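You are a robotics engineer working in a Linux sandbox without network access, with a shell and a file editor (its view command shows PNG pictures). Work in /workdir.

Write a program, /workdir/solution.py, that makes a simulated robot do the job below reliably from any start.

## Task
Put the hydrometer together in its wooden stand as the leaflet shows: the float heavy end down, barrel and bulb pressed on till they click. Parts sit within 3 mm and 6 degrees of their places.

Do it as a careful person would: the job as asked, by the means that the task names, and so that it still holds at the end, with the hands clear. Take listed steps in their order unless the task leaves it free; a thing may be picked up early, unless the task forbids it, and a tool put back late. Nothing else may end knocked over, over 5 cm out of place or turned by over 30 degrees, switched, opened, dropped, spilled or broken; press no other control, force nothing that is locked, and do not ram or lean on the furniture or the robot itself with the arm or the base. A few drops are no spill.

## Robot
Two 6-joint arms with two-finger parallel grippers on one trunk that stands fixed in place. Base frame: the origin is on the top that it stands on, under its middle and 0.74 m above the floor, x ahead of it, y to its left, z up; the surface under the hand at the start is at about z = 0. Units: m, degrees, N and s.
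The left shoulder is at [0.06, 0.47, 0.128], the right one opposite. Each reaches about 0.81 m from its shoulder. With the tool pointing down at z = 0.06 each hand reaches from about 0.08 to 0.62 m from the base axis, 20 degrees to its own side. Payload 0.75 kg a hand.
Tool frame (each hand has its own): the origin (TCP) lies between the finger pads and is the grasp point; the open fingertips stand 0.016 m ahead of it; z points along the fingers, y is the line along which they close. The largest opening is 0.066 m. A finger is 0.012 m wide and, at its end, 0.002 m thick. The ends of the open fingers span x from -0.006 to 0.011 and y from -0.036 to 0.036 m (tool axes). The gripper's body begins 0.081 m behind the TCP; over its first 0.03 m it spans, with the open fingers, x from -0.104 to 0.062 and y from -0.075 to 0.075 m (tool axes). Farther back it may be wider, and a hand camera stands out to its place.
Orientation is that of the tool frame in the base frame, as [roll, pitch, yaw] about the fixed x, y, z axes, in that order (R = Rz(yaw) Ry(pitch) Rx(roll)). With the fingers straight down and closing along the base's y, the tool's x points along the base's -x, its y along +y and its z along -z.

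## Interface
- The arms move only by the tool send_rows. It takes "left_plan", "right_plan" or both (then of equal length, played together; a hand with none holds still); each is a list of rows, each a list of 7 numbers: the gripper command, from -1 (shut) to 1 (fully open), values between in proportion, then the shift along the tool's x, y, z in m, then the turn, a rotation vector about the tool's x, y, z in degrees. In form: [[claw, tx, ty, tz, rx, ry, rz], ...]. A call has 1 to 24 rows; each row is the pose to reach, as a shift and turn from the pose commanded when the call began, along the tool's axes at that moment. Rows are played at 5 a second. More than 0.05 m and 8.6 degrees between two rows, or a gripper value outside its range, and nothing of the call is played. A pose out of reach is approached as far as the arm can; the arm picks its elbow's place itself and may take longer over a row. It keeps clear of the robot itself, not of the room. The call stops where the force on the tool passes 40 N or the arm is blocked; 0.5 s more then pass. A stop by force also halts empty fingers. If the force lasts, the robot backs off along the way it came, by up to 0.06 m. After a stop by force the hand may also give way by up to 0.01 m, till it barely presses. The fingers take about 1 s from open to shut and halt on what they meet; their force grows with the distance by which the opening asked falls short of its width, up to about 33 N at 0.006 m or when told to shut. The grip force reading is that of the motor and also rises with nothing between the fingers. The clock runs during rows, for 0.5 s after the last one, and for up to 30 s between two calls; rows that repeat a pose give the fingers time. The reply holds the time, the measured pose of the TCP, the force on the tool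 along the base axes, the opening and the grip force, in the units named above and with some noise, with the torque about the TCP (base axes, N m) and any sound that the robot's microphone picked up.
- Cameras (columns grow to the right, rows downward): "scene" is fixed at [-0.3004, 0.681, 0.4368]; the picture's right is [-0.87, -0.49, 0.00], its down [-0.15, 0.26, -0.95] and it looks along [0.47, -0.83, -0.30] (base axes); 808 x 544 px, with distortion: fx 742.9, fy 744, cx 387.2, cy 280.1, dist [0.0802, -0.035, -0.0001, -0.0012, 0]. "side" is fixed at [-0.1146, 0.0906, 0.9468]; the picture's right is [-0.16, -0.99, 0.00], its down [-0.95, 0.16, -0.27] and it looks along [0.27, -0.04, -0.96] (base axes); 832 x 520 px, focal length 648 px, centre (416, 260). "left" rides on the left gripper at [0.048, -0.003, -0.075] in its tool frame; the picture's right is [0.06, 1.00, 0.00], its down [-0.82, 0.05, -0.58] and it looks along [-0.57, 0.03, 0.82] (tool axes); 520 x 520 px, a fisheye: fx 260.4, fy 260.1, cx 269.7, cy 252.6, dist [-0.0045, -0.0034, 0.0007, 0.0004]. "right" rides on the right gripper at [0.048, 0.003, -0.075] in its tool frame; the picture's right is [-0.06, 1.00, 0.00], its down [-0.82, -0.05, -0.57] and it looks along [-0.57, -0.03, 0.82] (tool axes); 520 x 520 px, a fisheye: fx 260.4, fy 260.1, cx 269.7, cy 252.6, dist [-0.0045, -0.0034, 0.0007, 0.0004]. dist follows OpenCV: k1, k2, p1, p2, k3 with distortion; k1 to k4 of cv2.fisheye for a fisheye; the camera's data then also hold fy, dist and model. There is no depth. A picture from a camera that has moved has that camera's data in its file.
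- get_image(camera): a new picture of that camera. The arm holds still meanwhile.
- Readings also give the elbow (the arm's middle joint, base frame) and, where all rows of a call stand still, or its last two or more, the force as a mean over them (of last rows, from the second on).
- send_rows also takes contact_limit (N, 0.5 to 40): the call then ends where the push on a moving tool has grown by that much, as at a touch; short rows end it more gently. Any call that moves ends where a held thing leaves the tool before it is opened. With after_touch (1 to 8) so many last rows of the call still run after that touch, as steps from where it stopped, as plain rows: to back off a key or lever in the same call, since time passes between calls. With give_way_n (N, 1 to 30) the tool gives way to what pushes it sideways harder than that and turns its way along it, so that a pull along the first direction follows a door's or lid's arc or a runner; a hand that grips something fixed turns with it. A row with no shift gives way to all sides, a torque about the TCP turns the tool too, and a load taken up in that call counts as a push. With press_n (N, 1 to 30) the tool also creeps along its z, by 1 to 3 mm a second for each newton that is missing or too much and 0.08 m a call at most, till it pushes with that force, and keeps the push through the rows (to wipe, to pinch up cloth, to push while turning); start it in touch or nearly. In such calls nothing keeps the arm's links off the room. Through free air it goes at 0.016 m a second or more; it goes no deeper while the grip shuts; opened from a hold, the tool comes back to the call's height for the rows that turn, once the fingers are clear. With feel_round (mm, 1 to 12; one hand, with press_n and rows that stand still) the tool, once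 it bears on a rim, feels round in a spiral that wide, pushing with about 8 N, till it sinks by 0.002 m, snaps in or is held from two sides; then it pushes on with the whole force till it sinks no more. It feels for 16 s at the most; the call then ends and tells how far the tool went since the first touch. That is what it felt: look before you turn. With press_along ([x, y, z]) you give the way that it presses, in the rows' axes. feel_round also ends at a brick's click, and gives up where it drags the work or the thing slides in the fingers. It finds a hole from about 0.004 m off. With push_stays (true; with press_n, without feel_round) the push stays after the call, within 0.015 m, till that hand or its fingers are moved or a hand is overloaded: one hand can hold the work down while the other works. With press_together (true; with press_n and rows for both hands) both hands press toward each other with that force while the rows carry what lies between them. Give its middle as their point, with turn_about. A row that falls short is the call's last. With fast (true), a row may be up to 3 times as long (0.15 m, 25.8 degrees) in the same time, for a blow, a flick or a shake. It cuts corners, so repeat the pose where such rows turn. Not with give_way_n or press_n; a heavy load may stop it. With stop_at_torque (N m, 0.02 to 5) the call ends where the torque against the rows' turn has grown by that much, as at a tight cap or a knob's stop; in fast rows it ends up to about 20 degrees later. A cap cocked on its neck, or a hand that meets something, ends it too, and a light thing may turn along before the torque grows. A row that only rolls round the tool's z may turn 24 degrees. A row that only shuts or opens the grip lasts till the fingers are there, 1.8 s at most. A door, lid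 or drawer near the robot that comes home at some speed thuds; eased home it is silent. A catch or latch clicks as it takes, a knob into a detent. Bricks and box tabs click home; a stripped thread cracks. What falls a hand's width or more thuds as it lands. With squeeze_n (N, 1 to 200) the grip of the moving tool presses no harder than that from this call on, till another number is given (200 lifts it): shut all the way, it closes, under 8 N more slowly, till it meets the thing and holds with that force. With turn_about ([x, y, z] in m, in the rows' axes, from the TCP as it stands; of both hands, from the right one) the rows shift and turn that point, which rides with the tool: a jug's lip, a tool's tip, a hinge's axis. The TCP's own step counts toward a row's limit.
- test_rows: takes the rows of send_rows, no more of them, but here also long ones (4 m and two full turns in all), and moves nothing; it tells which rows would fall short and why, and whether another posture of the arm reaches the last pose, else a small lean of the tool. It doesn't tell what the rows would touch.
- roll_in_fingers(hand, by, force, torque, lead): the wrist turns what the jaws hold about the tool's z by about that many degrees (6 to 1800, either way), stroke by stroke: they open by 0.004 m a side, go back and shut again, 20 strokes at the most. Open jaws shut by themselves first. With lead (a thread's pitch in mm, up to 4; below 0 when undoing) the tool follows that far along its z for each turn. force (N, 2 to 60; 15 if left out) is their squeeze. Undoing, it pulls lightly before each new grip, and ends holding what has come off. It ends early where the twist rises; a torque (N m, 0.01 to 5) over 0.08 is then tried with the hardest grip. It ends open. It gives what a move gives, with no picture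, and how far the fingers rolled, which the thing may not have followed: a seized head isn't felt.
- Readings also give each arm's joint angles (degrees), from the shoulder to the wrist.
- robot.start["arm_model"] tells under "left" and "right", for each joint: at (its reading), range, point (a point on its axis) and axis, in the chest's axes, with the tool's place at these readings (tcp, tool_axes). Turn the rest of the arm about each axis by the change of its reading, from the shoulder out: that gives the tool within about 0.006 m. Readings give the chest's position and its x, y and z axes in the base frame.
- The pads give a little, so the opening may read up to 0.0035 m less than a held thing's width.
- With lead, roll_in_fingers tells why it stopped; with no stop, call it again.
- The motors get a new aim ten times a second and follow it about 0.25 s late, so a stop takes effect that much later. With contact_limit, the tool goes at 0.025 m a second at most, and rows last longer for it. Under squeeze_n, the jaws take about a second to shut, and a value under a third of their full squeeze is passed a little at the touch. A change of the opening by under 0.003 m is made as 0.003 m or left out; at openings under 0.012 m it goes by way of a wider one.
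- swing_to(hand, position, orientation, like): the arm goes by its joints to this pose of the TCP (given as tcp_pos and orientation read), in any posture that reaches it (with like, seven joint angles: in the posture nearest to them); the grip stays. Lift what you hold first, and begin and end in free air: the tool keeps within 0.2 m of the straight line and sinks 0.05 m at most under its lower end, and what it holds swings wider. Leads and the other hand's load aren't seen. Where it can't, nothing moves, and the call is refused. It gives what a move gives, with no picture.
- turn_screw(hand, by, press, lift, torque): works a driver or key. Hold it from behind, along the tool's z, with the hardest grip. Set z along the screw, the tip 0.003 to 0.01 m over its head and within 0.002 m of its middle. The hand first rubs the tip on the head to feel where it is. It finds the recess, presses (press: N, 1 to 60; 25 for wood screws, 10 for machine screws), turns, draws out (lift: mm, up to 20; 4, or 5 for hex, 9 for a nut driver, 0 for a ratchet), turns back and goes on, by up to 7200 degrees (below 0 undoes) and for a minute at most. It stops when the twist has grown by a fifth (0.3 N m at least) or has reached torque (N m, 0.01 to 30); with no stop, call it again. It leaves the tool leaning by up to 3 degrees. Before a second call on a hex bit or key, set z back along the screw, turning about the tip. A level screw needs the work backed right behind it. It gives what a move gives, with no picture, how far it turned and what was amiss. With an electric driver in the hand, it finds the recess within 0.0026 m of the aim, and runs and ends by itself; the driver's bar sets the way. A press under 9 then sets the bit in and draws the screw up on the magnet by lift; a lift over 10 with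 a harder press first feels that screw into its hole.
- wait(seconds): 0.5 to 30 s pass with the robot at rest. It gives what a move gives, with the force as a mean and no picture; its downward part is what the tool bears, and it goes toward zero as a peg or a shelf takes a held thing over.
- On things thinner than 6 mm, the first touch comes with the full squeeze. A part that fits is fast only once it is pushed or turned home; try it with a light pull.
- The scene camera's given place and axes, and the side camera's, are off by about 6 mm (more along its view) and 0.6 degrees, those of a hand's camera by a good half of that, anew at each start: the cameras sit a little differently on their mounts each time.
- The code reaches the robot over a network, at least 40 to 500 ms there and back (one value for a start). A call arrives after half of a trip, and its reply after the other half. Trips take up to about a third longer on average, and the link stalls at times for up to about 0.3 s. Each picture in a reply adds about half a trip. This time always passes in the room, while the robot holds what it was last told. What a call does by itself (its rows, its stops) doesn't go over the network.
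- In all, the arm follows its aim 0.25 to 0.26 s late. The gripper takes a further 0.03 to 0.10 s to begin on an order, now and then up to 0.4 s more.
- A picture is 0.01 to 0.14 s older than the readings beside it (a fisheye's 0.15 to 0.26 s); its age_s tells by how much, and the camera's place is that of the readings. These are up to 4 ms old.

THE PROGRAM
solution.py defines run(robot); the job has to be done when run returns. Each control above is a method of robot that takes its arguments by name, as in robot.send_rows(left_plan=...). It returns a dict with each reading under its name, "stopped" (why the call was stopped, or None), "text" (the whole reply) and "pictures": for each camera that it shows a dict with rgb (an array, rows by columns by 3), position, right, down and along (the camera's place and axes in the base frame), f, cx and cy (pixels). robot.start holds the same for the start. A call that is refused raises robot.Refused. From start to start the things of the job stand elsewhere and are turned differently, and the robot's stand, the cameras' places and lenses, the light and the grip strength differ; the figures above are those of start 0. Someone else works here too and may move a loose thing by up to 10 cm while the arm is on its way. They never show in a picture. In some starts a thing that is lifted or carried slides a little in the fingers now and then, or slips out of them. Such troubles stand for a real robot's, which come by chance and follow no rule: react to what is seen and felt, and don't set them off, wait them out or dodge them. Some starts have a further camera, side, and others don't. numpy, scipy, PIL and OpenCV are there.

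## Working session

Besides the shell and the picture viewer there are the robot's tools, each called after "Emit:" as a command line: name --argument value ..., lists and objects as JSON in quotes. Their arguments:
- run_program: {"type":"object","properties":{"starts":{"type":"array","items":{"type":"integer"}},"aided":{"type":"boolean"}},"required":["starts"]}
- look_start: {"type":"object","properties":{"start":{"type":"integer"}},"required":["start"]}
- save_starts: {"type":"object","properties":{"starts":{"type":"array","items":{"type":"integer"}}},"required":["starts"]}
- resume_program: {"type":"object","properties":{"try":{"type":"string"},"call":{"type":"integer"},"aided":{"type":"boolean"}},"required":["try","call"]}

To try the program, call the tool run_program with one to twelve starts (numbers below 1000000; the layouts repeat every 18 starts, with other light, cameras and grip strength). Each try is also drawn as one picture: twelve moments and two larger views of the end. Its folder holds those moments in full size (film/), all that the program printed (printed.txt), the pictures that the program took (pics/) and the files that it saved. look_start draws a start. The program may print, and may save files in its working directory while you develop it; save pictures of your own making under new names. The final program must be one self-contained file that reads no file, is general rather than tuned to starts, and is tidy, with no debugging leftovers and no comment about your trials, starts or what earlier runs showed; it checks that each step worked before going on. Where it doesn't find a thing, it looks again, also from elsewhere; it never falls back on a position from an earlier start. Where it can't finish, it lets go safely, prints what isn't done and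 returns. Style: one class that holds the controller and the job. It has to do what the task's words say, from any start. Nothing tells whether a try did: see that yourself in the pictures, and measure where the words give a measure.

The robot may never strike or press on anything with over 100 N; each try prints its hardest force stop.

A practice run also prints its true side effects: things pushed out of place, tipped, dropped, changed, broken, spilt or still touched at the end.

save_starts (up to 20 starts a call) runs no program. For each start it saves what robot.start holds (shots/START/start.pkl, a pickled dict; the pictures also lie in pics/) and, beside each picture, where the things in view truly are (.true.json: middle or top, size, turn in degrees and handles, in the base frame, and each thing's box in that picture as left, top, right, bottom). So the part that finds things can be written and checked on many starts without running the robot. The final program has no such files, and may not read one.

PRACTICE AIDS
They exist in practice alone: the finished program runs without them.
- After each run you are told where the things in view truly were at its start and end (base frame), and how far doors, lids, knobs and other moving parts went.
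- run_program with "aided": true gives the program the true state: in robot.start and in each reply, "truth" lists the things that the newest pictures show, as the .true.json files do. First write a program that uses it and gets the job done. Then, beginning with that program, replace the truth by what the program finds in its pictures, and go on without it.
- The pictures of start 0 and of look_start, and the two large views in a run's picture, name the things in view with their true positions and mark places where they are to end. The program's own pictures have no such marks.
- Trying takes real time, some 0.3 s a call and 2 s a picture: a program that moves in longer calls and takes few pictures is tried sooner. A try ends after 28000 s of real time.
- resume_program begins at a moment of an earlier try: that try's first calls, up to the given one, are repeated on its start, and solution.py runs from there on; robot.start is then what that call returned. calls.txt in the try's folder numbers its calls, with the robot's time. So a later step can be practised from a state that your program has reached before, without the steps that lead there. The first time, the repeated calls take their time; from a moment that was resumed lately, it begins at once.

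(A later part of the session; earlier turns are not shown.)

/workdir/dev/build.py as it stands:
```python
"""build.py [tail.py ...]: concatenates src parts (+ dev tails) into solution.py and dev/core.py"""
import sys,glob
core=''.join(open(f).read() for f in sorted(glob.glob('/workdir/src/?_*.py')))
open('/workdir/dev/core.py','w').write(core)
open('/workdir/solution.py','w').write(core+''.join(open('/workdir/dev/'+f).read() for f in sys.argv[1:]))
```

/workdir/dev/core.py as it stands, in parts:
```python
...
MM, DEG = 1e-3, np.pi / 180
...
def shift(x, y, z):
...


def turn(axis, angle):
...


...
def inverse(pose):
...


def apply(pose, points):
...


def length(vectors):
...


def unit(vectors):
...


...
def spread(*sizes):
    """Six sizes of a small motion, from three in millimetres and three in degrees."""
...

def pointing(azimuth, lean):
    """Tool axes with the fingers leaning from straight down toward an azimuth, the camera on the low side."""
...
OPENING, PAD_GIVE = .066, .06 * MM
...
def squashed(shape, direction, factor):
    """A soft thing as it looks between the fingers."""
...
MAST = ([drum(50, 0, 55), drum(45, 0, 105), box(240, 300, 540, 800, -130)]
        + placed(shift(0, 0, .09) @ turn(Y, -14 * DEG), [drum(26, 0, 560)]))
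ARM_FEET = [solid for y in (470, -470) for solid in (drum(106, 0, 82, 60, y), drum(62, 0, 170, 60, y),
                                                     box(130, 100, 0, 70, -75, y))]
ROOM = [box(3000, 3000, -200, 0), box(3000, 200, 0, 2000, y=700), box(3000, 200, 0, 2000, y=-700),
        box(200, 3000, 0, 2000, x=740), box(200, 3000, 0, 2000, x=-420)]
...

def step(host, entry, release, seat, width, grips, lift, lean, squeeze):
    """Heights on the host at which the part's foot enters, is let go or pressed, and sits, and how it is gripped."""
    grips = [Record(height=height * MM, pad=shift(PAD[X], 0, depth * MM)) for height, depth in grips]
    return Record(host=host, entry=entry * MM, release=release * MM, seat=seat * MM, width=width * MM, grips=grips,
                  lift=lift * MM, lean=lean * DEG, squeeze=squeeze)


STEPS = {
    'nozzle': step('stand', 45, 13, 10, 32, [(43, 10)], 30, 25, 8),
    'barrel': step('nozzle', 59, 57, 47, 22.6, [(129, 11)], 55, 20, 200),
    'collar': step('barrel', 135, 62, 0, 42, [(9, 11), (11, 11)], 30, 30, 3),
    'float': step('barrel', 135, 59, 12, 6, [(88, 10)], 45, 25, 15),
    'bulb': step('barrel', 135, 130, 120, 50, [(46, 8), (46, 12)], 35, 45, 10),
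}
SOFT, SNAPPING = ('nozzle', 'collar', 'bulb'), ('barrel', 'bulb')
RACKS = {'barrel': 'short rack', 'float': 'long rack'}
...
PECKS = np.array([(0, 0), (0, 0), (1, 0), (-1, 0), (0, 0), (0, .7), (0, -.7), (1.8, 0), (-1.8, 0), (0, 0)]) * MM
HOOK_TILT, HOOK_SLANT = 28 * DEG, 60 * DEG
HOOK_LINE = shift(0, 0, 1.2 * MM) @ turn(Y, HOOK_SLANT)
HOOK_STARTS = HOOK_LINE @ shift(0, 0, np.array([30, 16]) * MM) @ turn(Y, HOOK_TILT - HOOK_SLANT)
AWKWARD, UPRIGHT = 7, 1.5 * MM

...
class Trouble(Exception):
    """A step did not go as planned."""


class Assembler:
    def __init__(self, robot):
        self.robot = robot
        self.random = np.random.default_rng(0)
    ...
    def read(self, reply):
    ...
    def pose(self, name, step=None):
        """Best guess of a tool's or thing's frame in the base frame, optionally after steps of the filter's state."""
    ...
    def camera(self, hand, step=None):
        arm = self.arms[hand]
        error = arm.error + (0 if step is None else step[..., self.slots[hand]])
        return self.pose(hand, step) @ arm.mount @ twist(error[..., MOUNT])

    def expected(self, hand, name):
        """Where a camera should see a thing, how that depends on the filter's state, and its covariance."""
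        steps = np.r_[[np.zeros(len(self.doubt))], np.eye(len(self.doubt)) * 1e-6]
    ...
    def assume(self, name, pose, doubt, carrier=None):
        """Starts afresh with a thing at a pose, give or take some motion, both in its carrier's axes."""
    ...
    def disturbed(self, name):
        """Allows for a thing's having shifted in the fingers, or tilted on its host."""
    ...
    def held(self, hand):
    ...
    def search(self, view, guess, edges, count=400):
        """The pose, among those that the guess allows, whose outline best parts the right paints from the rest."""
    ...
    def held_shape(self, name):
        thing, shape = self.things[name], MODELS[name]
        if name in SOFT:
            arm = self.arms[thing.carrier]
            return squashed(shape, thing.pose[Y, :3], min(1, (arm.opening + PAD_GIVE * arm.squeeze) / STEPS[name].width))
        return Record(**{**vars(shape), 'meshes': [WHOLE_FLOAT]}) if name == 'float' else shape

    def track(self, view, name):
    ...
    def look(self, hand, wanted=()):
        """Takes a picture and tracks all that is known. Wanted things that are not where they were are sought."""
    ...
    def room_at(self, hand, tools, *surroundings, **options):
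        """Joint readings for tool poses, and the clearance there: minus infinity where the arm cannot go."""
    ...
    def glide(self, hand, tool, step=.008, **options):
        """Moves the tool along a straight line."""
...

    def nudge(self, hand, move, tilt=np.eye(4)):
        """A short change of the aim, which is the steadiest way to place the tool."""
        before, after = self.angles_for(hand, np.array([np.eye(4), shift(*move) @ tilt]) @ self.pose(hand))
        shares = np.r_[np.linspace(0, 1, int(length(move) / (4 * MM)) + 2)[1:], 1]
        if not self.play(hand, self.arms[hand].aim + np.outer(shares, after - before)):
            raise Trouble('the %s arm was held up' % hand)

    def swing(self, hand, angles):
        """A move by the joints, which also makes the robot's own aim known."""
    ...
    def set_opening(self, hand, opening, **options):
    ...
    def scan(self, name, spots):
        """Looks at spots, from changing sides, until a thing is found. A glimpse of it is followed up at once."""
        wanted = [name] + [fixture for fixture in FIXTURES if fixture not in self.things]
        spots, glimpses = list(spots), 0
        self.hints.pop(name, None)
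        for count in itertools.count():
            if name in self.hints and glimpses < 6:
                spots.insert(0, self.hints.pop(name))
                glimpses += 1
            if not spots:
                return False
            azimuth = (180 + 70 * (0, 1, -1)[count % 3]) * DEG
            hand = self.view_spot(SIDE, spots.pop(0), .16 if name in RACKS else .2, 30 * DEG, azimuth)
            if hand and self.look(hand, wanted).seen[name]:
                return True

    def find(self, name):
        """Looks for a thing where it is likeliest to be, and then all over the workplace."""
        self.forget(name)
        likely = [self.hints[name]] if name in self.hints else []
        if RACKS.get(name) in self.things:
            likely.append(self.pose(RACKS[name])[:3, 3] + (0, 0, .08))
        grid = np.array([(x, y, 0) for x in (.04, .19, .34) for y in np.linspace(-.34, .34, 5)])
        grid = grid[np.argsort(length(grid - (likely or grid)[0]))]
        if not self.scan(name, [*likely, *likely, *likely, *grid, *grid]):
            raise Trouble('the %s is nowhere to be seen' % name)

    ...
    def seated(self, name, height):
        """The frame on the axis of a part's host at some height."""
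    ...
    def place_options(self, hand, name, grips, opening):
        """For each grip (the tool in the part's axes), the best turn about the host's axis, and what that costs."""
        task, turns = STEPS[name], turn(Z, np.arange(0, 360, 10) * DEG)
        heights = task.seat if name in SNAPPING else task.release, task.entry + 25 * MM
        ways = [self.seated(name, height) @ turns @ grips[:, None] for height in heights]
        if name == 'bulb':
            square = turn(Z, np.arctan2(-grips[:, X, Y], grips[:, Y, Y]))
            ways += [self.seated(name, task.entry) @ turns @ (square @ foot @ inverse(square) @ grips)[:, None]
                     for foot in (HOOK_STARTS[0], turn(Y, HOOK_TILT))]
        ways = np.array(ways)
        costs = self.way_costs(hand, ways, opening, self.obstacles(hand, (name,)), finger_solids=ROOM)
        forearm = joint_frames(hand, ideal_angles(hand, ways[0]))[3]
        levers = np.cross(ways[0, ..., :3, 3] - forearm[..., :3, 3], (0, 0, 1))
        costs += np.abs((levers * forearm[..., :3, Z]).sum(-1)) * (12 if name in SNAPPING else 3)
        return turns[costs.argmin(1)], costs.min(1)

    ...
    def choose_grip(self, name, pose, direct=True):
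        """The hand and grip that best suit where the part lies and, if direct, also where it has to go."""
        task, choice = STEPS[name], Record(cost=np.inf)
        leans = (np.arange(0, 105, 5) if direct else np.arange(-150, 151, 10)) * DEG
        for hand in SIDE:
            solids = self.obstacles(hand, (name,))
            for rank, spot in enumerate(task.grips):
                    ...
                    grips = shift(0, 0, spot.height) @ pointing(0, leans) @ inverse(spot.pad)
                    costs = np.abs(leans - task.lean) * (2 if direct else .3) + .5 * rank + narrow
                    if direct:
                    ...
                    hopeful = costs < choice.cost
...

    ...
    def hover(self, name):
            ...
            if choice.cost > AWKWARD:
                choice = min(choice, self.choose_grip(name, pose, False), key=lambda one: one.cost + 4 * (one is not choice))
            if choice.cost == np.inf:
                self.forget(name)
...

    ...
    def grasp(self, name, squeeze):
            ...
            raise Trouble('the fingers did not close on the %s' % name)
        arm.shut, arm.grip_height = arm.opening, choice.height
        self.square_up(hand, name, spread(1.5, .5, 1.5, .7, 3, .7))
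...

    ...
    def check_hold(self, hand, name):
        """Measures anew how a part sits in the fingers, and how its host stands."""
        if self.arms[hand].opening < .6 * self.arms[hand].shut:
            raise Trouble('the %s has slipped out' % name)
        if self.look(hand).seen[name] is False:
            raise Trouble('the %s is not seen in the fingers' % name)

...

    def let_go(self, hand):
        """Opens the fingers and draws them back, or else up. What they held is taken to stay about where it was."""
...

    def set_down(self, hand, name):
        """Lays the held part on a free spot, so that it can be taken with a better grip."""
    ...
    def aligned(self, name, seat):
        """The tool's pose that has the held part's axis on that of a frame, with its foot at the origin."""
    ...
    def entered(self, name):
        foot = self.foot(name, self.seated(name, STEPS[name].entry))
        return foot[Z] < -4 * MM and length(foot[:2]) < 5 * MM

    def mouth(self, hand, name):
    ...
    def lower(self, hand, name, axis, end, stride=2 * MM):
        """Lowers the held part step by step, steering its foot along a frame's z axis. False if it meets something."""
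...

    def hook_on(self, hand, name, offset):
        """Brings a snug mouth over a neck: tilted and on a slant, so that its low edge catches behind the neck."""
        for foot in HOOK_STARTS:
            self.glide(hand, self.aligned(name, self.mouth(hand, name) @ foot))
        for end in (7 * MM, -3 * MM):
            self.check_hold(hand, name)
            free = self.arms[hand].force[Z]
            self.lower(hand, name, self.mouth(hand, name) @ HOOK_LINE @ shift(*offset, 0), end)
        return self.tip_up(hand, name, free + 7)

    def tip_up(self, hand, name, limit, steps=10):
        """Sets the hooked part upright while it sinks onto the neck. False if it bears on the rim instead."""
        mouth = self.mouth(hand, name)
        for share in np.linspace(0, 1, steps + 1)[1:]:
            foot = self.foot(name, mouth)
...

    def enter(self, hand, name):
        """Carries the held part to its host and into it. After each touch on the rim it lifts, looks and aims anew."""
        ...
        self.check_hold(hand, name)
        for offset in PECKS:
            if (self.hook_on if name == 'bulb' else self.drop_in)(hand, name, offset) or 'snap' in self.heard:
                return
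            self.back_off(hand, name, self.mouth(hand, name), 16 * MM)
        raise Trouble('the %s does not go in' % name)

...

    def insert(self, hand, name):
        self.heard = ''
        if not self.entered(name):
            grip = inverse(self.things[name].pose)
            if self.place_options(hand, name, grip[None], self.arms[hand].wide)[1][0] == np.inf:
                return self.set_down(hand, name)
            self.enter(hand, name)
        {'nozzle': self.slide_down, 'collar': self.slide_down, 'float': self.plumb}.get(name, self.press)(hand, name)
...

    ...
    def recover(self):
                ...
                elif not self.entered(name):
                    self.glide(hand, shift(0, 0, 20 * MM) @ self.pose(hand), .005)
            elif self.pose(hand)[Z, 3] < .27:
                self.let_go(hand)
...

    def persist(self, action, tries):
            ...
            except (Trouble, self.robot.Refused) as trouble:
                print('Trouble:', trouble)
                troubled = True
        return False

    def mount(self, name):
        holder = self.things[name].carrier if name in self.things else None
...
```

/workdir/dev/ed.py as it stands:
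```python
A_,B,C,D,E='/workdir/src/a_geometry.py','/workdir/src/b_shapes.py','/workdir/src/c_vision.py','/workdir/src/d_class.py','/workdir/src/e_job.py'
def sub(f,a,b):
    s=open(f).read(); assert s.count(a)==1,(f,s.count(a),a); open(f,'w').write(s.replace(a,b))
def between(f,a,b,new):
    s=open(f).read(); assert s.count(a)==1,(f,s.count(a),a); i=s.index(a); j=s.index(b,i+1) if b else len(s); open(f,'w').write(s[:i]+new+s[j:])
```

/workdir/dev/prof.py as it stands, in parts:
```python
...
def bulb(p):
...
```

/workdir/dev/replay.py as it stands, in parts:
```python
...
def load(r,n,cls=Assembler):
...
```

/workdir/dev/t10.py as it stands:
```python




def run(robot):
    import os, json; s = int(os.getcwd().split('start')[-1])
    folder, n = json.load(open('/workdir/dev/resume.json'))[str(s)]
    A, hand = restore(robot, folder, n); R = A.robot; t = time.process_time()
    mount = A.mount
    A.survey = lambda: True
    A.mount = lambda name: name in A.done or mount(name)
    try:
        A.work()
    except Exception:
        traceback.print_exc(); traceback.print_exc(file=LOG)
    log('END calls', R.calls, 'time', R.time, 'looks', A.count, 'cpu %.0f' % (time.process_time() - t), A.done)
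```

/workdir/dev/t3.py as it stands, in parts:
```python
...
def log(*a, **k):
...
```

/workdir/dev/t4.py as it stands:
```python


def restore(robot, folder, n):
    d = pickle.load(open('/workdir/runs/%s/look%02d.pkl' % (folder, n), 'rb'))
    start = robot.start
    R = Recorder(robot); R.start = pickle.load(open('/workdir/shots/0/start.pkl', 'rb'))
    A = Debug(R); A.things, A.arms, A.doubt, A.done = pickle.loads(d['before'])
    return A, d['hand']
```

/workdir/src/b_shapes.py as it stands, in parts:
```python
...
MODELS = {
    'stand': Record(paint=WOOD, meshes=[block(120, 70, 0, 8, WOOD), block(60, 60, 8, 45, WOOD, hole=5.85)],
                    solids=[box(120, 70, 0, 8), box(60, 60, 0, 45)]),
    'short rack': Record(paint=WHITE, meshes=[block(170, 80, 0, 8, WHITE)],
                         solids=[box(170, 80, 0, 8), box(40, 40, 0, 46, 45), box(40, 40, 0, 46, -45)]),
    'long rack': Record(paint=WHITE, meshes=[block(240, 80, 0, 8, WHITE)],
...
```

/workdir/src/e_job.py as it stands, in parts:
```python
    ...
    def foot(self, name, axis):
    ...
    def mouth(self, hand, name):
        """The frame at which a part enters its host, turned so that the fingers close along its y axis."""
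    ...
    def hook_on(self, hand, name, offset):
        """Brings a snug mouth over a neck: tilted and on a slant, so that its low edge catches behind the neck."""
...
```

View /workdir/v/a.png

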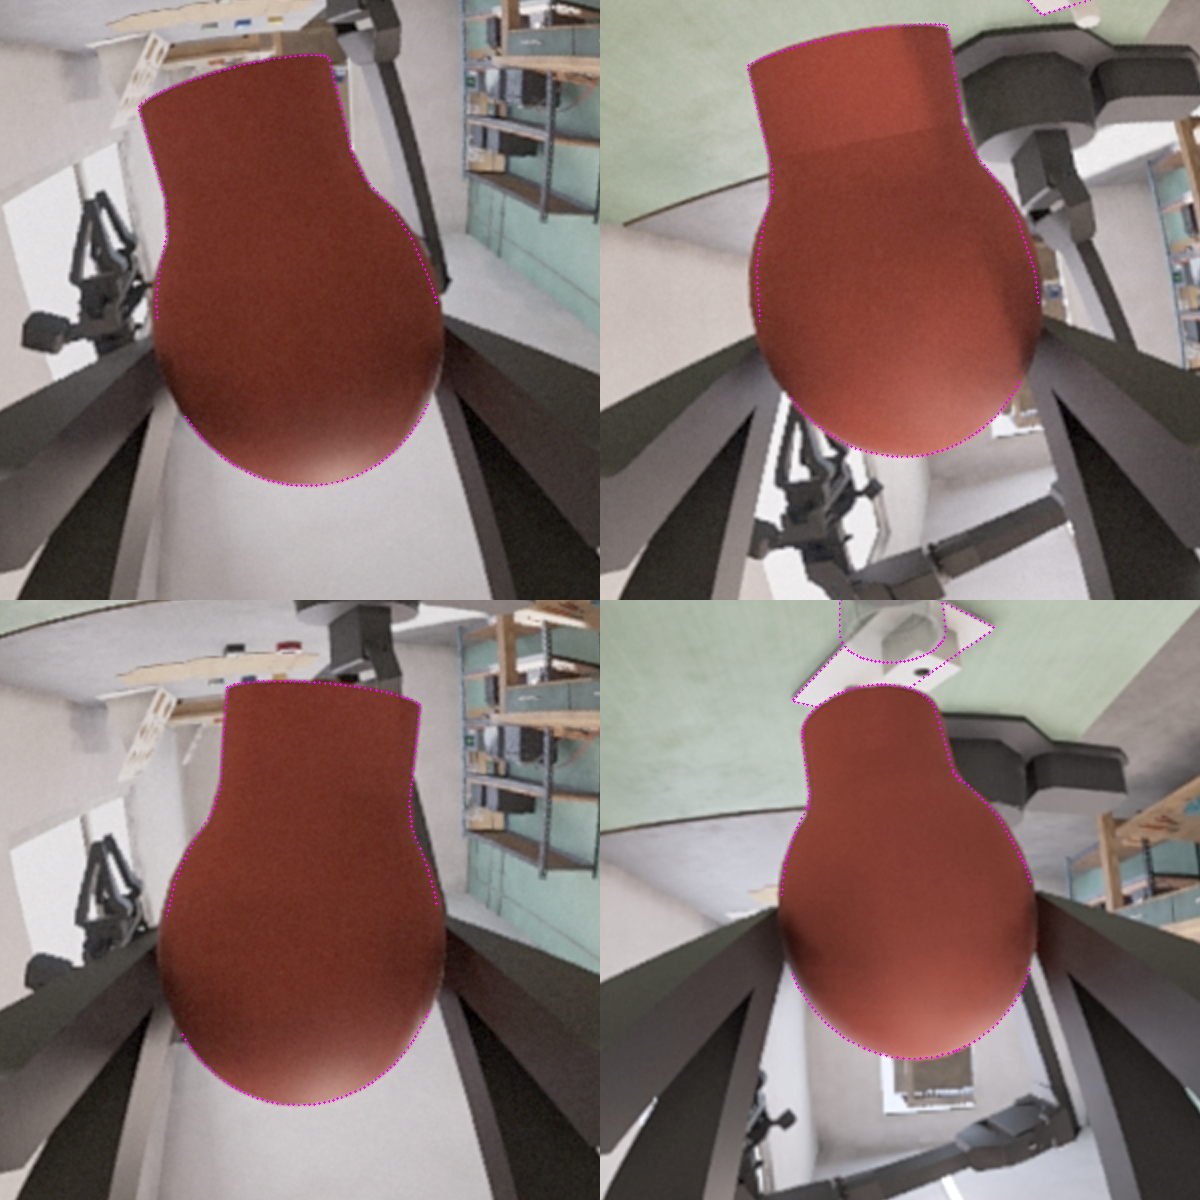

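```bash
cd /workdir/dev; cat > b2.py <<'EOF'
from replay import *
import re
class T(Assembler):
    full=False
    def trace(self,view,name,fit):
        if name=='bulb': self.last=fit
    def held_shape(self,name):
        return MODELS[name] if self.full else super().held_shape(name)
res={}
for f in sorted(glob.glob('/workdir/runs/0[23][029]_start*/log.txt')):
    m=re.search(r'> enter \w+ bulb.*\n\s+L(\d+)',open(f).read())
    if not m or '/02' in f and '/029' not in f: continue
    r='%d:%s'%(int(f.split('/')[3][:3]),f.split('start')[1].split('/')[0]); line=r
    for full,loose in ((0,0),(1,0),(1,1)):
        A,d=load(r,int(m.group(1)),T); h=d['hand']; A.full=full
        if loose: A.disturbed('bulb')
        v=A.look(h); P=A.pose('bulb'); t=d['truth']['red rubber bulb']
        e=(apply(P,np.array([[0,0,.036]]))[0]-t['centre'])-(apply(A.pose('barrel'),np.array([[0,0,.0675]]))[0]-d['truth'].get('clear barrel',{'centre':np.full(3,np.nan)})['centre'])
        e=(inverse(A.mouth(h,'bulb'))[:3,:3]@e)*1e3
        res.setdefault((full,loose),[]).append([*e,np.degrees(np.arccos(P[2,2]))-t['tilt'],A.last.support,*A.foot('bulb',A.mouth(h,'bulb'))*1e3])
        line+=' | %.2f %s t%.0f/%d'%(A.last.support,A.foot('bulb',A.mouth(h,'bulb'))*1e3,np.degrees(np.arccos(P[2,2])),t['tilt'])
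    print(line,'w%.1f F%.0f'%(A.arms[h].opening*1e3,A.arms[h].squeeze))
np.set_printoptions(precision=2)
for k,v in res.items(): print(k,np.nanmean(v,0),np.nanstd(v,0))
EOF
python b2.py
```

```text
29:140 | 0.74 [-0.5 -0.5 25. ] t1/1 | 0.78 [-0.2 -0.5 24.9] t2/1 | 0.77 [ 0.1 -0.5 24.9] t2/1 w47.5 F33
29:141 | 0.73 [11.7 -6.5 18.5] t10/8 | 0.82 [11.9 -6.2 18.2] t9/8 | 0.82 [11.9 -6.2 18.2] t9/8 w46.7 F33
29:142 | 0.71 [-0.2 -1.  25.9] t1/2 | 0.77 [-0.  -1.  25.8] t1/2 | 0.75 [ 0.1 -1.  25.9] t1/2 w48.0 F26
29:143 | 0.80 [-1.1  2.  22.1] t0/2 | 0.80 [-1.1  1.9 22.1] t0/2 | 0.79 [-0.9  1.8 21.8] t1/2 w47.6 F33
29:144 | 0.78 [ 1.8  0.6 28. ] t0/1 | 0.79 [ 1.8  0.6 28. ] t0/1 | 0.78 [ 1.3  0.7 28.2] t1/1 w47.6 F33
29:145 | 0.70 [ 2.2 -2.3 23.7] t0/1 | 0.81 [ 2.4 -2.3 23.7] t1/1 | 0.85 [ 2.6 -2.2 23.9] t2/1 w47.9 F22
29:146 | 0.78 [ 0.7  2.4 23.7] t0/1 | 0.80 [ 0.9  2.4 23.6] t0/1 | 0.81 [ 0.5  2.3 23.7] t0/1 w47.6 F33
29:147 | 0.81 [-1.  -3.9 25.1] t2/3 | 0.92 [-0.3 -4.  25.3] t2/3 | 0.92 [-0.3 -4.  25.3] t2/3 w47.6 F29
29:148 | 0.74 [ 0.7 -1.7 22.5] t1/1 | 0.74 [ 0.8 -1.7 22.5] t0/1 | 0.75 [ 0.6 -1.7 22.5] t1/1 w47.9 F32
29:149 | 0.83 [ 1.3 -0.5 22.8] t0/2 | 0.87 [ 1.7 -0.5 22.8] t1/2 | 0.86 [ 2.1 -0.5 22.8] t1/2 w47.3 F34
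29:150 | 0.86 [-0.9 -0.4 25. ] t1/1 | 0.87 [-0.6 -0.4 25. ] t1/1 | 0.86 [-0.4 -0.4 25. ] t1/1 w47.7 F33
29:154 | 0.88 [-2.4  0.6 24.5] t1/2 | 0.95 [-2.1  0.6 24.6] t1/2 | 0.94 [-1.8  0.5 24.7] t2/2 w47.5 F33
30:151 | 0.85 [ 2.2 -0.7 22.4] t1/2 | 0.85 [ 2.6 -0.7 22.4] t1/2 | 0.85 [ 3.  -0.7 22.4] t2/2 w47.5 F31
30:152 | 0.81 [-3.1  0.5 22.4] t0/0 | 0.81 [-3.   0.5 22.4] t0/0 | 0.81 [-3.2  0.6 22.4] t1/0 w47.9 F33
30:153 | 0.78 [ 0.4 -0.3 24.3] t0/1 | 0.78 [ 0.4 -0.3 24.3] t0/1 | 0.76 [ 0.3 -0.2 24.3] t1/1 w48.2 F33
30:155 | 0.86 [ 0.2 -3.7 22.9] t0/2 | 0.90 [ 0.6 -3.7 22.9] t0/2 | 0.90 [ 0.7 -3.7 22.9] t0/2 w47.9 F28
30:156 | 0.73 [-0.2  0.1 24.7] t1/2 | 0.74 [-0.1  0.1 24.6] t1/2 | 0.76 [ 0.   0.1 24.7] t1/2 w48.0 F29
30:157 | 0.80 [-0.3 -1.5 24.9] t1/2 | 0.82 [-0.  -1.5 24.8] t1/2 | 0.81 [ 0.2 -1.6 24.7] t1/2 w47.5 F33
30:158 | 0.66 [ 0.4  0.5 23.7] t1/1 | 0.76 [ 0.5  0.5 23.7] t1/1 | 0.76 [ 0.6  0.5 23.7] t1/1 w47.3 F33
30:159 | 0.69 [ 0.4  0.4 22.3] t1/2 | 0.77 [ 0.7  0.4 22.3] t1/2 | 0.71 [ 1.   0.5 22.2] t1/2 w47.4 F33
30:160 | 0.83 [ 0.3 -0.4 23.3] t1/2 | 0.86 [ 0.7 -0.4 23.2] t1/2 | 0.86 [ 1.  -0.4 23.1] t1/2 w48.1 F24
30:161 | 0.72 [-1.5 -5.2 19.2] t5/5 | 0.85 [-1.4 -5.2 19. ] t5/5 | 0.85 [-1.4 -5.2 19. ] t5/5 w47.1 F27
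30:162 | 0.82 [ 1.8  0.2 26.6] t0/1 | 0.83 [ 2.   0.2 26.6] t0/1 | 0.83 [ 2.   0.2 26.6] t0/1 w47.7 F33
30:163 | 0.70 [ 1.6 -1.  24.1] t1/0 | 0.74 [ 1.9 -1.  24.1] t1/0 | 0.78 [ 2.2 -1.  24.3] t3/0 w47.7 F32
32:166 | 0.76 [-0.3 -2.7 24.8] t0/1 | 0.77 [-0.2 -2.7 24.8] t0/1 | 0.76 [-0.4 -2.6 24.8] t1/1 w47.9 F33
32:167 | 0.74 [-1.3  3.5 24.2] t8/8 | 0.84 [ 0.4  3.6 24.3] t9/8 | 0.84 [ 0.4  3.6 24.3] t9/8 w47.2 F25
32:169 | 0.73 [ 0.6  7.1 22.6] t9/9 | 0.82 [ 1.9  7.2 22.3] t10/9 | 0.82 [ 1.9  7.2 22.3] t10/9 w47.3 F28
32:170 | 0.78 [ 0.1  0.2 17.6] t1/1 | 0.78 [ 0.2  0.2 17.7] t1/1 | 0.78 [ 0.3  0.3 17.7] t1/1 w47.8 F33
32:171 | 0.72 [ 0.6 -2.  23.7] t4/4 | 0.83 [ 1.2 -2.  23.7] t4/4 | 0.83 [ 1.2 -2.  23.7] t4/4 w47.4 F33
32:174 | 0.71 [ 3.  -3.  25.1] t1/1 | 0.80 [ 3.2 -3.  25.1] t1/1 | 0.82 [ 3.3 -3.  25.3] t2/1 w47.4 F31
(0, 0) [ 0.29 -0.1   1.13 -0.56  0.77  0.57 -0.64 23.53] [0.52 0.66 0.53 0.81 0.06 2.46 2.54 2.15]
(1, 0) [ 0.3  -0.1   1.1  -0.41  0.82  0.89 -0.63 23.49] [0.51 0.67 0.52 0.77 0.05 2.45 2.53 2.2 ]
(1, 1) [ 0.32 -0.1   1.12 -0.12  0.81  0.97 -0.62 23.52] [0.59 0.67 0.52 0.87 0.05 2.45 2.53 2.23]
```

```bash
cd /workdir/dev; python - <<'EOF'
import glob,re,numpy as np
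for f in sorted(glob.glob('/workdir/runs/029*/log.txt')+glob.glob('/workdir/runs/03[02]*/log.txt')):
    s=open(f).read()
    for m in re.finditer(r'> hook_on.*\n((?:      .*\n)+)',s):
        rows=re.findall(r'foot \[(.*?)\] F \[(.*?)\]',m.group(1))
        z=[float(a.split()[2])-15 for a,b in rows]; F=[float(b.split()[2]) for a,b in rows]
        print(f[14:26],' '.join('%5.1f'%a for a in z[2:]),' | ',' '.join('%5.1f'%a for a in F))
EOF
```

```text
029_start140   0.4   1.7  -0.9  -2.2  -5.6  -7.5  |   -4.4   3.4   3.2   3.5   1.7   2.2   0.6   1.8
029_start141   1.3   0.3  -1.7  -2.8  -6.5  -7.4  |   -3.9   2.7   3.2   2.3   2.1   0.9   1.4   1.4
029_start142   3.5   3.3  -1.8  -4.1  -8.3  -8.3  |   -4.1   2.8  -0.1  -0.8   4.5   4.6   3.3   3.0
029_start143   4.1   1.4  -2.1  -3.2  -6.4  -4.3  |   -5.9   6.2   6.2   4.7   5.3   3.9   3.4   2.3
029_start144   0.6   1.9  -2.1  -3.0  -5.3  -7.4  |   -3.8   2.6   3.2   2.1   2.4   1.2   1.5   0.0
029_start145   3.9   1.5  -2.0  -2.9  -5.5  -7.5  |   -5.3   3.7   4.5   2.9   3.1   1.9   0.6   0.9
029_start146   2.3   2.8  -2.1  -3.8  -4.3  -7.1  |   -3.1  -0.1   1.6   0.5   0.7   0.4  -0.2   1.3
029_start147   3.6   1.2  -1.9  -4.1  -7.7  -8.4  |   -5.6   2.5   1.8  -1.4   3.9   3.0   2.5   3.2
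029_start148   3.7   0.8  -2.9  -4.2  -5.3  -8.5  |   -3.0   2.0   1.2   1.4   0.4   0.8   0.2  -0.3
029_start149   3.3   0.5  -2.2  -4.3  -4.9  -7.6  |   -3.0   2.1   3.1   1.1  -1.9  -0.2   2.3   3.4
029_start150   3.9   0.8  -1.8  -4.3  -6.7  -7.8  |   -5.2   3.1   3.3  -0.5   3.0   2.0   3.7   3.2
029_start154   5.1   0.7  -1.7  -3.8  -6.9  -7.8  |   -6.6   2.7   1.7  -3.3   3.0   3.3   2.2   3.4
030_start151   2.7   7.2   3.7   1.9 -11.7 -11.4  |   -3.0   4.4   4.1  -5.2   6.6   8.9   4.6   3.3
030_start152   3.8   4.4  -1.4  -5.4  -6.3  -8.5  |   -3.3   3.4   2.4  -4.4   3.1   0.8   1.7   1.8
030_start153   3.0   0.4  -3.1  -3.4  -5.8  -6.3  |   -4.9   2.3   0.6   2.8   2.1   2.3   1.7   1.8
030_start155   4.4   0.7  -1.2  -3.3  -6.5  -7.6  |   -4.9   2.3   2.8  -2.4   3.1   3.3   2.4   2.2
030_start156   1.2   2.7  -2.1  -3.4  -5.5  -6.5  |   -3.7   2.6   2.6   1.7   1.2   1.7   0.9  -0.2
030_start157   4.7  -1.3  -1.8  -3.5  -6.3  -7.5  |   -3.3   3.1   2.6   2.3   1.4   1.7   0.5  -0.2
030_start158   1.2   2.1  -1.5  -3.5  -5.4  -6.7  |   -4.0   2.4   3.3   3.0   2.9   2.4   0.4   1.5
030_start159  -1.1   0.0  -2.4  -4.2  -5.6  -7.0  |   -3.6   2.7   3.1   1.4   1.4   1.5  -0.4   0.4
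030_start160   2.5   3.2  -2.0  -4.0  -6.6  -8.5  |   -4.6   2.7   2.2  -1.7   2.6   3.1   3.0   2.4
030_start161   |  
030_start161  -0.6   1.8  -1.0  -4.1  -4.5  -8.0  |   -5.5   2.7   3.2   2.5   3.1   2.6   2.4   1.6
030_start162   2.1   1.1  -2.4  -3.4  -5.5  -7.7  |   -5.3   3.1   2.0   2.4   2.2   1.0   0.9   0.9
030_start163   1.9   1.1  -2.0  -2.6  -5.4  -6.9  |   -5.1   3.3   2.6   2.0   3.2   2.9   1.8   1.2
032_start166   2.3   1.2  -2.4  -2.8  -5.8  -7.2  |   -3.8   2.8   1.8   1.5   1.3   1.0   0.7  -0.2
032_start167   3.2   3.7   3.2   2.1   1.4   0.8  |   -0.4   2.8   2.2  -1.0   6.9  10.6  13.9  18.3
032_start167   3.2   4.2   2.3   1.3   0.6  -0.2  |   -4.9   1.9   2.8   0.5   6.3   9.6  11.8  16.7
032_start167   6.1   4.6   2.7   1.6   0.5  -0.1  |   -4.0  -1.1   3.2  -0.3   7.4  10.1  13.4  16.7
032_start167   4.2   4.9   3.8   2.3   1.2 -22.0  |   -4.6   2.9   3.9   1.1   7.2  12.3  15.3   6.9
032_start169   3.4  -3.2  -3.3  -3.8  -5.7  -3.6  |   -4.3  -5.0   4.0   1.3   4.0   1.5   2.7   1.4
032_start169   4.2   3.6  -3.5  -4.6  -6.0  -6.9  |   -4.1   2.7   4.3   8.4   5.4  -0.7   2.2   0.3
032_start170   0.5   6.8   3.8   2.2   0.3  -8.1  |    0.2   5.3   4.3  -5.8   7.9  10.1  16.7  15.0
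032_start171  -0.6   1.0  -1.9  -3.4  -5.6  -8.6  |   -5.1   3.2   2.6   2.3   2.5   1.8   1.2   1.1
032_start174  -0.8   0.9  -1.7  -3.7  -5.7  -7.0  |   -5.2   3.5   3.6   3.2   2.6   1.3   1.1   0.7
```

```bash
cd /workdir/dev; cat > e.py <<'EOF'
from ed import *
sub(B,"HOOK_TILT, HOOK_SLANT = 28 * DEG","HOOK_TILT, HOOK_SLANT = 25 * DEG")
sub(B,"shift(0, 0, 1.2 * MM) @ turn(Y, HOOK_SLANT)","shift(0, 0, 2 * MM) @ turn(Y, HOOK_SLANT)")
sub(B,"AWKWARD, UPRIGHT = 7,","""HOOK_ENDS = [shift(x * MM, 0, z * MM) @ turn(Y, tilt * DEG)
             for x, z, tilt in ((-2.5, -2.5, 18), (-2, -4, 11), (-1, -6, 5), (0, -8.5, 0))]
AWKWARD, UPRIGHT = 9,""")
sub(B,"grips, lift, lean, squeeze):","grips, lift, leans, squeeze):")
sub(B,"lift=lift * MM, lean=lean * DEG, squeeze=squeeze)","lift=lift * MM, leans=np.array(leans) * DEG, squeeze=squeeze)")
sub(B,'''is let go or pressed, and sits, and how it is gripped."""''','''is let go or pressed, and sits, and how it is gripped.

    The leans are the least, the best and the greatest angle between the fingers and the part's downward axis.
    """''')
sub(B,"30, 25, 8)","30, (0, 25, 100), 8)")
sub(B,"55, 20, 200)","55, (0, 20, 100), 200)")
sub(B,"30, 30, 3)","30, (0, 30, 100), 3)")
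sub(B,"45, 25, 15)","45, (0, 25, 100), 15)")
sub(B,"35, 45, 10)","35, (25, 45, 125), 200)")
sub(E,"""        leans = (np.arange(0, 105, 5) if direct else np.arange(-150, 151, 10)) * DEG
""","""        least, best_lean, most = task.leans
        leans = np.arange(least, most + DEG, 5 * DEG) if direct else np.arange(-150, 151, 10) * DEG
""")
sub(E,"np.abs(leans - task.lean)","np.abs(leans - best_lean)")
sub(E,"""                choice = min(choice, self.choose_grip(name, pose, False), key=lambda one: one.cost + 4 * (one is not choice))
""","""                makeshift = self.choose_grip(name, pose, direct=False)
                choice = makeshift if makeshift.cost + 6 < choice.cost else choice
""")
sub(D,"""        thing, shape = self.things[name], MODELS[name]
        if name in SOFT:
            arm = self.arms[thing.carrier]
            return squashed(shape, thing.pose[Y, :3], min(1, (arm.opening + PAD_GIVE * arm.squeeze) / STEPS[name].width))
""","""        thing, shape = self.things[name], MODELS[name]
        arm = self.arms[thing.carrier]
        share = (arm.opening + PAD_GIVE * arm.squeeze) / STEPS[name].width
        if share < SOFT.get(name, 0):
            return squashed(shape, thing.pose[Y, :3], share)
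""")
sub(B,"SOFT, SNAPPING = ('nozzle', 'collar', 'bulb'), ('barrel', 'bulb')","SOFT, SNAPPING = {'nozzle': 1, 'collar': 1, 'bulb': .9}, ('barrel', 'bulb')")
between(E,"    def hook_on(self","    def enter(",'''    def hook_on(self, hand, name, offset):
        """Brings a snug mouth over a neck: tilted, its low edge catches behind the neck, and then it is set upright."""
        for foot in HOOK_STARTS:
            self.glide(hand, self.aligned(name, self.mouth(hand, name) @ foot))
        for end in (7 * MM, -3 * MM):
            self.check_hold(hand, name)
            self.lower(hand, name, self.mouth(hand, name) @ HOOK_LINE @ shift(*offset, 0), end)
        for foot in HOOK_ENDS:
            self.glide(hand, self.aligned(name, self.mouth(hand, name) @ foot))
            if self.foot(name, self.mouth(hand, name))[Z] > MM:
                return False
        return self.entered(name)

''')
sub(E,"""        if name == 'bulb':
            self.set_opening(hand, 0, squeeze_n=200)
        self.check_hold(hand, name)
        for offset in PECKS:
""","""        for offset in PECKS:
            if name == 'bulb':
                self.disturbed(name)
            self.check_hold(hand, name)
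""")
sub(D,"""move, tilt=np.eye(4)):""","move):")
sub(D,"shift(*move) @ tilt])","shift(*move)])")
sub(E,"""        foot = self.foot(name, self.seated(name, STEPS[name].entry))
        return foot[Z] < -4 * MM and length(foot[:2]) < 5 * MM
""","""        pose = inverse(self.seated(name, STEPS[name].entry)) @ self.pose(name)
        return pose[Z, 3] < -4 * MM and length(pose[:2, 3]) < 5 * MM and pose[Z, Z] > np.cos(12 * DEG)
""")
sub(E,"""            grip = inverse(self.things[name].pose)
            if self.place_options(hand, name, grip[None], self.arms[hand].wide)[1][0] == np.inf:
                return self.set_down(hand, name)
""","""            if not self.well_held(hand, name):
                return self.set_down(hand, name)
""")
sub(E,"""    def insert(self, hand, name):""",'''    def well_held(self, hand, name):
        """The camera has the part in sight, and the arm can take it to its place with this grip."""
        arm, held, (least, _, most) = self.arms[hand], self.things[name].pose, STEPS[name].leans
        lean = np.arctan2(-held[X, Z], -held[Z, Z])
        return (arm.misses < 3 and least - 15 * DEG < lean < most + 15 * DEG
                and self.place_options(hand, name, inverse(held)[None], arm.wide)[1][0] < np.inf)

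    def insert(self, hand, name):''')
sub(E,"""        if self.arms[hand].opening < .6 * self.arms[hand].shut:
            raise Trouble('the %s has slipped out' % name)
        if self.look(hand).seen[name] is False:
            raise""","""        arm = self.arms[hand]
        if arm.opening < .6 * arm.shut:
            raise Trouble('the %s has slipped out' % name)
        arm.misses = arm.misses + 1 if self.look(hand).seen[name] is False else 0
        if arm.misses:
            raise""")
sub(E,"arm.shut, arm.grip_height = arm.opening, choice.height","arm.shut, arm.grip_height, arm.misses = arm.opening, choice.height, 0")
# recover
sub(E,"""                    self.glide(hand, shift(0, 0, 20 * MM) @ self.pose(hand), .005)
""","""                    self.withdraw(hand, np.array([(0, 0, .02), (0, 0, .01)]))
""")
between(E,"    def let_go(self","    def set_down(",'''    def withdraw(self, hand, moves):
        """Shifts the tool by the first of some moves that the arm has room for, if any."""
        exits = shift(*moves.T) @ self.pose(hand)
        usable = self.room_at(hand, exits, self.arms[hand].opening, ROOM + MAST + ARM_FEET)[1] > 0
        if usable.any():
            self.glide(hand, exits[usable.argmax()])

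    def let_go(self, hand):
        """Opens the fingers and draws them back, or else up. What they held is taken to stay about where it was."""
        name = self.held(hand)
        if name:
            self.assume(name, self.pose(name), spread(3, 3, 3, 4, 4, 4))
        self.set_opening(hand, self.arms[hand].wide)
        ways = [unit((0, 0, up) - (1 - up) * self.pose(hand)[:3, Z]) for up in (0, .5, 1)]
        self.withdraw(hand, np.array([way * far for way in ways for far in (.06, .04)]))

''')
sub(D,'''    """A step did not go as planned."""
''','''    """A step did not go as planned."""


class Missing(Trouble):
    """A thing was not found by a search of the whole workplace."""
''')
sub(E,"(180 + 70 * (0, 1, -1)[count % 3]) * DEG","(180, 250, 110, 215)[count % 4] * DEG")
sub(E,"""[*likely, *likely, *likely, *grid, *grid]):
            raise Trouble(""","""likely * 3 + list(grid) * 3):
            raise Missing(""")
sub(E,"""                print('Trouble:', trouble)
                troubled = True
""","""                print('Trouble:', trouble)
                troubled = True
                if isinstance(trouble, Missing):
                    break
""")
EOF
python e.py; python build.py t3.py t4.py t10.py; python -c "
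from core import *
for l in (0,30,-30,120):
    h=inverse(pointing(0,l*DEG)); print(l,np.degrees(np.arctan2(-h[X,Z],-h[Z,Z])))"
cat > hk.py <<'EOF'
"""hk.py RUN...: compact view of the hook attempts"""
import glob,re,sys
for run in sys.argv[1:]:
  for f in sorted(glob.glob('/workdir/runs/%03d_*/log.txt'%int(run))):
    s=open(f).read(); g=re.findall(r'grip bulb.*?(left|right) (c\S+) lean (\d+)',s)
    for m in re.finditer(r'> hook_on.*\n((?:      .*\n)+)',s):
        rows=re.findall(r'foot \[(.*?)\] tilt (\S+) F \[(.*?)\]',m.group(1))
        P=[[float(x) for x in a.split()] for a,t,b in rows]; F=[float(b.split()[2]) for a,t,b in rows]
        t=re.findall(r'bul\+(\S+)/.*tilt (\S+) h',m.group(1))
        print(f[14:26],*(g[0] if g else ''),t[-1:] ,' '.join('%.0f,%.1f'%(p[0],p[2]) for p in P if p[0]<3.5),'F %.0f'%max(F or [0]))
EOF
```

```text
0 7.016709298534876e-15
30 29.999999999999996
-30 -29.999999999999986
120 119.99999999999999
```

```bash
cd /workdir/dev; grep -A3 "> pick bulb" ../runs/030_start151/log.txt
```

```text
> pick bulb c229 t320
  grip bulb () left c2.9 lean 60 az 126 open 66 at [205.8 328.6  15.9]
  L45 c232 l lr+ bul+0.92/1
  L46 c234 l bul+0.83/0
```

Emit:
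resume_program --try "032_start167" --call 233 --aided true

```text
start 167: the program ran to its end; ended at 540 s after 52 calls; force stops 0; side effects: none; picture: runs/039_start167/film.png
truly, at the start (base frame, m): rubber nozzle middle [0.098, 0.117, 0.03], turned 85.0 degrees; yellow collar middle [0.068, -0.188, 0.007], turned 35.0 degrees; striped float middle [0.187, -0.188, 0.056], turned -62.0 degrees; clear barrel middle [0.041, 0.287, 0.076], turned -60.0 degrees; red rubber bulb middle [0.318, -0.125, 0.023], turned 136.0 degrees; leaflet middle [0.489, -0.06, 0.133], turned -83.0 degrees; long drying rack middle [0.228, -0.263, 0.02], turned -62.0 degrees; drying rack middle [0.063, 0.248, 0.025], turned -60.0 degrees
truly, at the end (base frame, m): rubber nozzle middle [0.18, 0.019, 0.04], turned 134.0 degrees; yellow collar middle [0.18, 0.019, 0.064], turned -18.0 degrees; striped float middle [0.181, 0.019, 0.117], turned -57.0 degrees; clear barrel middle [0.18, 0.019, 0.125], turned 50.0 degrees; red rubber bulb middle [0.18, 0.019, 0.213], turned -110.0 degrees; long drying rack middle [0.227, -0.263, 0.02], turned -62.0 degrees; drying rack middle [0.063, 0.248, 0.025], turned -60.0 degrees
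The hydrometer is assembled.
```

Emit:
resume_program --try "029_start141" --call 219 --aided true

```text
start 141: the program ran to its end; ended at 519 s after 72 calls; force stops 0; side effects: none; picture: runs/040_start141/film.png
truly, at the start (base frame, m): rubber nozzle middle [0.061, -0.075, 0.03], turned -43.0 degrees; yellow collar middle [0.254, -0.187, 0.007], turned -48.0 degrees; striped float middle [0.16, -0.135, 0.056], turned -90.0 degrees; clear barrel middle [0.184, 0.319, 0.076], turned -121.0 degrees; red rubber bulb middle [0.009, -0.22, 0.023], turned 126.0 degrees; leaflet middle [0.441, -0.073, 0.133], turned -101.0 degrees; drying rack middle [0.161, 0.28, 0.025], turned -121.0 degrees; long drying rack middle [0.16, -0.22, 0.02], turned -90.0 degrees
truly, at the end (base frame, m): rubber nozzle middle [0.181, 0.02, 0.04], turned -104.0 degrees; yellow collar middle [0.18, 0.021, 0.064], turned 169.0 degrees; striped float middle [0.181, 0.02, 0.117], turned -104.0 degrees; clear barrel middle [0.181, 0.02, 0.125], turned -41.0 degrees; red rubber bulb middle [0.181, 0.02, 0.213], turned 15.0 degrees; drying rack middle [0.161, 0.28, 0.025], turned -121.0 degrees; long drying rack middle [0.16, -0.22, 0.02], turned -90.0 degrees; leaflet middle [0.441, -0.073, 0.133], turned -101.0 degrees
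The hydrometer is assembled.
```

Emit:
resume_program --try "032_start169" --call 231 --aided true

```text
start 169: the program ran to its end; ended at 420 s after 57 calls; force stops 0; side effects: none; picture: runs/041_start169/film.png
truly, at the start (base frame, m): rubber nozzle middle [0.217, 0.096, 0.03], turned 165.0 degrees; yellow collar middle [0.173, -0.067, 0.011], turned -23.0 degrees; striped float middle [0.054, 0.103, 0.056], turned 100.0 degrees; clear barrel middle [0.07, -0.275, 0.076], turned 108.0 degrees; red rubber bulb middle [0.222, 0.307, 0.023], turned 58.0 degrees; drying rack middle [0.056, -0.232, 0.025], turned 108.0 degrees; long drying rack middle [0.038, 0.186, 0.02], turned 100.0 degrees
truly, at the end (base frame, m): rubber nozzle middle [0.12, -0.019, 0.04], turned 163.0 degrees; yellow collar middle [0.119, -0.019, 0.064], turned -41.0 degrees; striped float middle [0.119, -0.018, 0.117], turned 122.0 degrees; clear barrel middle [0.12, -0.019, 0.125], turned 107.0 degrees; red rubber bulb middle [0.12, -0.019, 0.213], turned -22.0 degrees; drying rack middle [0.056, -0.232, 0.025], turned 108.0 degrees
The hydrometer is assembled.
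```

Emit:
resume_program --try "032_start170" --call 243 --aided true

```text
start 170: the program ran to its end; ended at 509 s after 72 calls; force stops 0; side effects: none; picture: runs/042_start170/film.png
truly, at the start (base frame, m): rubber nozzle middle [0.203, -0.013, 0.03], turned -77.0 degrees; yellow collar middle [0.284, 0.174, 0.007], turned -35.0 degrees; striped float middle [0.14, 0.135, 0.056], turned 90.0 degrees; clear barrel middle [0.013, -0.252, 0.076], turned 70.0 degrees; red rubber bulb middle [0.028, 0.249, 0.023], turned -54.0 degrees; long drying rack middle [0.14, 0.22, 0.02], turned 90.0 degrees; drying rack middle [0.028, -0.21, 0.025], turned 70.0 degrees
truly, at the end (base frame, m): rubber nozzle middle [0.12, -0.02, 0.04], turned -86.0 degrees; yellow collar middle [0.12, -0.02, 0.064], turned 24.0 degrees; striped float middle [0.12, -0.018, 0.117], turned 83.0 degrees; clear barrel middle [0.12, -0.02, 0.125], turned -12.0 degrees; red rubber bulb middle [0.12, -0.02, 0.213], turned 12.0 degrees; long drying rack middle [0.14, 0.22, 0.02], turned 90.0 degrees
The hydrometer is assembled.
```

```bash
cd /workdir/dev; python hk.py 39 40 41 42
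```

```text
039_start167 right c2.7 85 [('0.86', '25.0/24.0')] 2,3.1 0,1.6 -1,1.2 -4,0.5 -4,-0.4 -3,-2.9 0,-6.0 -0,-9.1 F 3
040_start141 right c6.9 55 [('0.72', '24.2/22.0')] 2,3.6 0,-0.1 -1,0.2 -4,2.3 -4,2.4 -1,2.3 F 5
040_start141 right c6.9 55 [('0.71', '23.6/22.0')] 2,4.0 2,3.5 1,1.4 -0,2.8 -1,3.1 -3,2.8 -4,-1.2 -2,1.0 -2,-3.4 -2,-5.5 -0,-10.7 F 5
041_start169 left c3.6 75 [('0.88', '25.4/25.0')] 3,3.9 1,3.5 1,2.2 -1,1.7 -2,1.3 -4,1.0 -3,-1.3 -2,-4.6 -2,-6.2 -0,-9.3 F 3
042_start170 left c8.1 65 [('0.80', '25.0/24.0')] 2,2.4 0,3.0 -1,4.4 -1,4.2 -0,3.8 F 5
042_start170 left c8.1 65 [('0.80', '25.4/24.0')] 2,1.7 0,2.1 -2,-0.8 -4,-0.9 -3,-0.5 -2,-3.4 -0,-6.2 -1,-9.5 F 4
```

```bash
cd /workdir/dev; python - <<'EOF'
from ed import *
sub(B,"shift(0, 0, 2 * MM) @ turn(Y, HOOK_SLANT)","shift(0, 0, .7 * MM) @ turn(Y, HOOK_SLANT)")
EOF
python build.py t3.py; cat flo.py
```

```text
"""flo.py RUN...: float offset at the end, in axes of the releasing hand"""
from replay import *
import re
for r in sys.argv[1:]:
  for d in sorted(glob.glob('/workdir/runs/%03d_*'%int(r))):
    key='%s:%s'%(r,d.split('start')[-1]); log=open(d+'/log.txt').read()
    m=re.findall(r'> confirm (\w+) float.*\n\s+L(\d+)',log)
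    if not m: continue
    hand,n=m[-1][0],int(m[-1][1])
    A,dd=load(key,n-1); T=A.pose(hand); y=unit(T[:3,Y]*(1,1,0)); x=unit(T[:3,Z]*(1,1,0))
    lean=np.degrees(np.arccos(-T[2,2])); tf=A.pose('float')[:3,2]
    A,dd=load(key,count(key)); A.look(dd['hand'])
    f=apply(A.pose('float'),np.array([[0,0,.0475]]))[0]; b=apply(A.pose('barrel'),np.array([[0,0,.0595]]))[0]
    t=dd['truth']; o=(f-b)/MM
    try: tr=(np.array(t['striped float']['centre'])-t['clear barrel']['centre'])[:2]/MM
    except KeyError: tr=np.zeros(2)*np.nan
    print(key,hand[0],'lean %.0f'%lean,'est',o[:2],'|%.1f|'%length(o[:2]),'true',tr,' along/across %.1f %.1f'%(o@x,o@y),' tilt al/ac %.1f %.1f'%(tf@x/DEG,tf@y/DEG))
```

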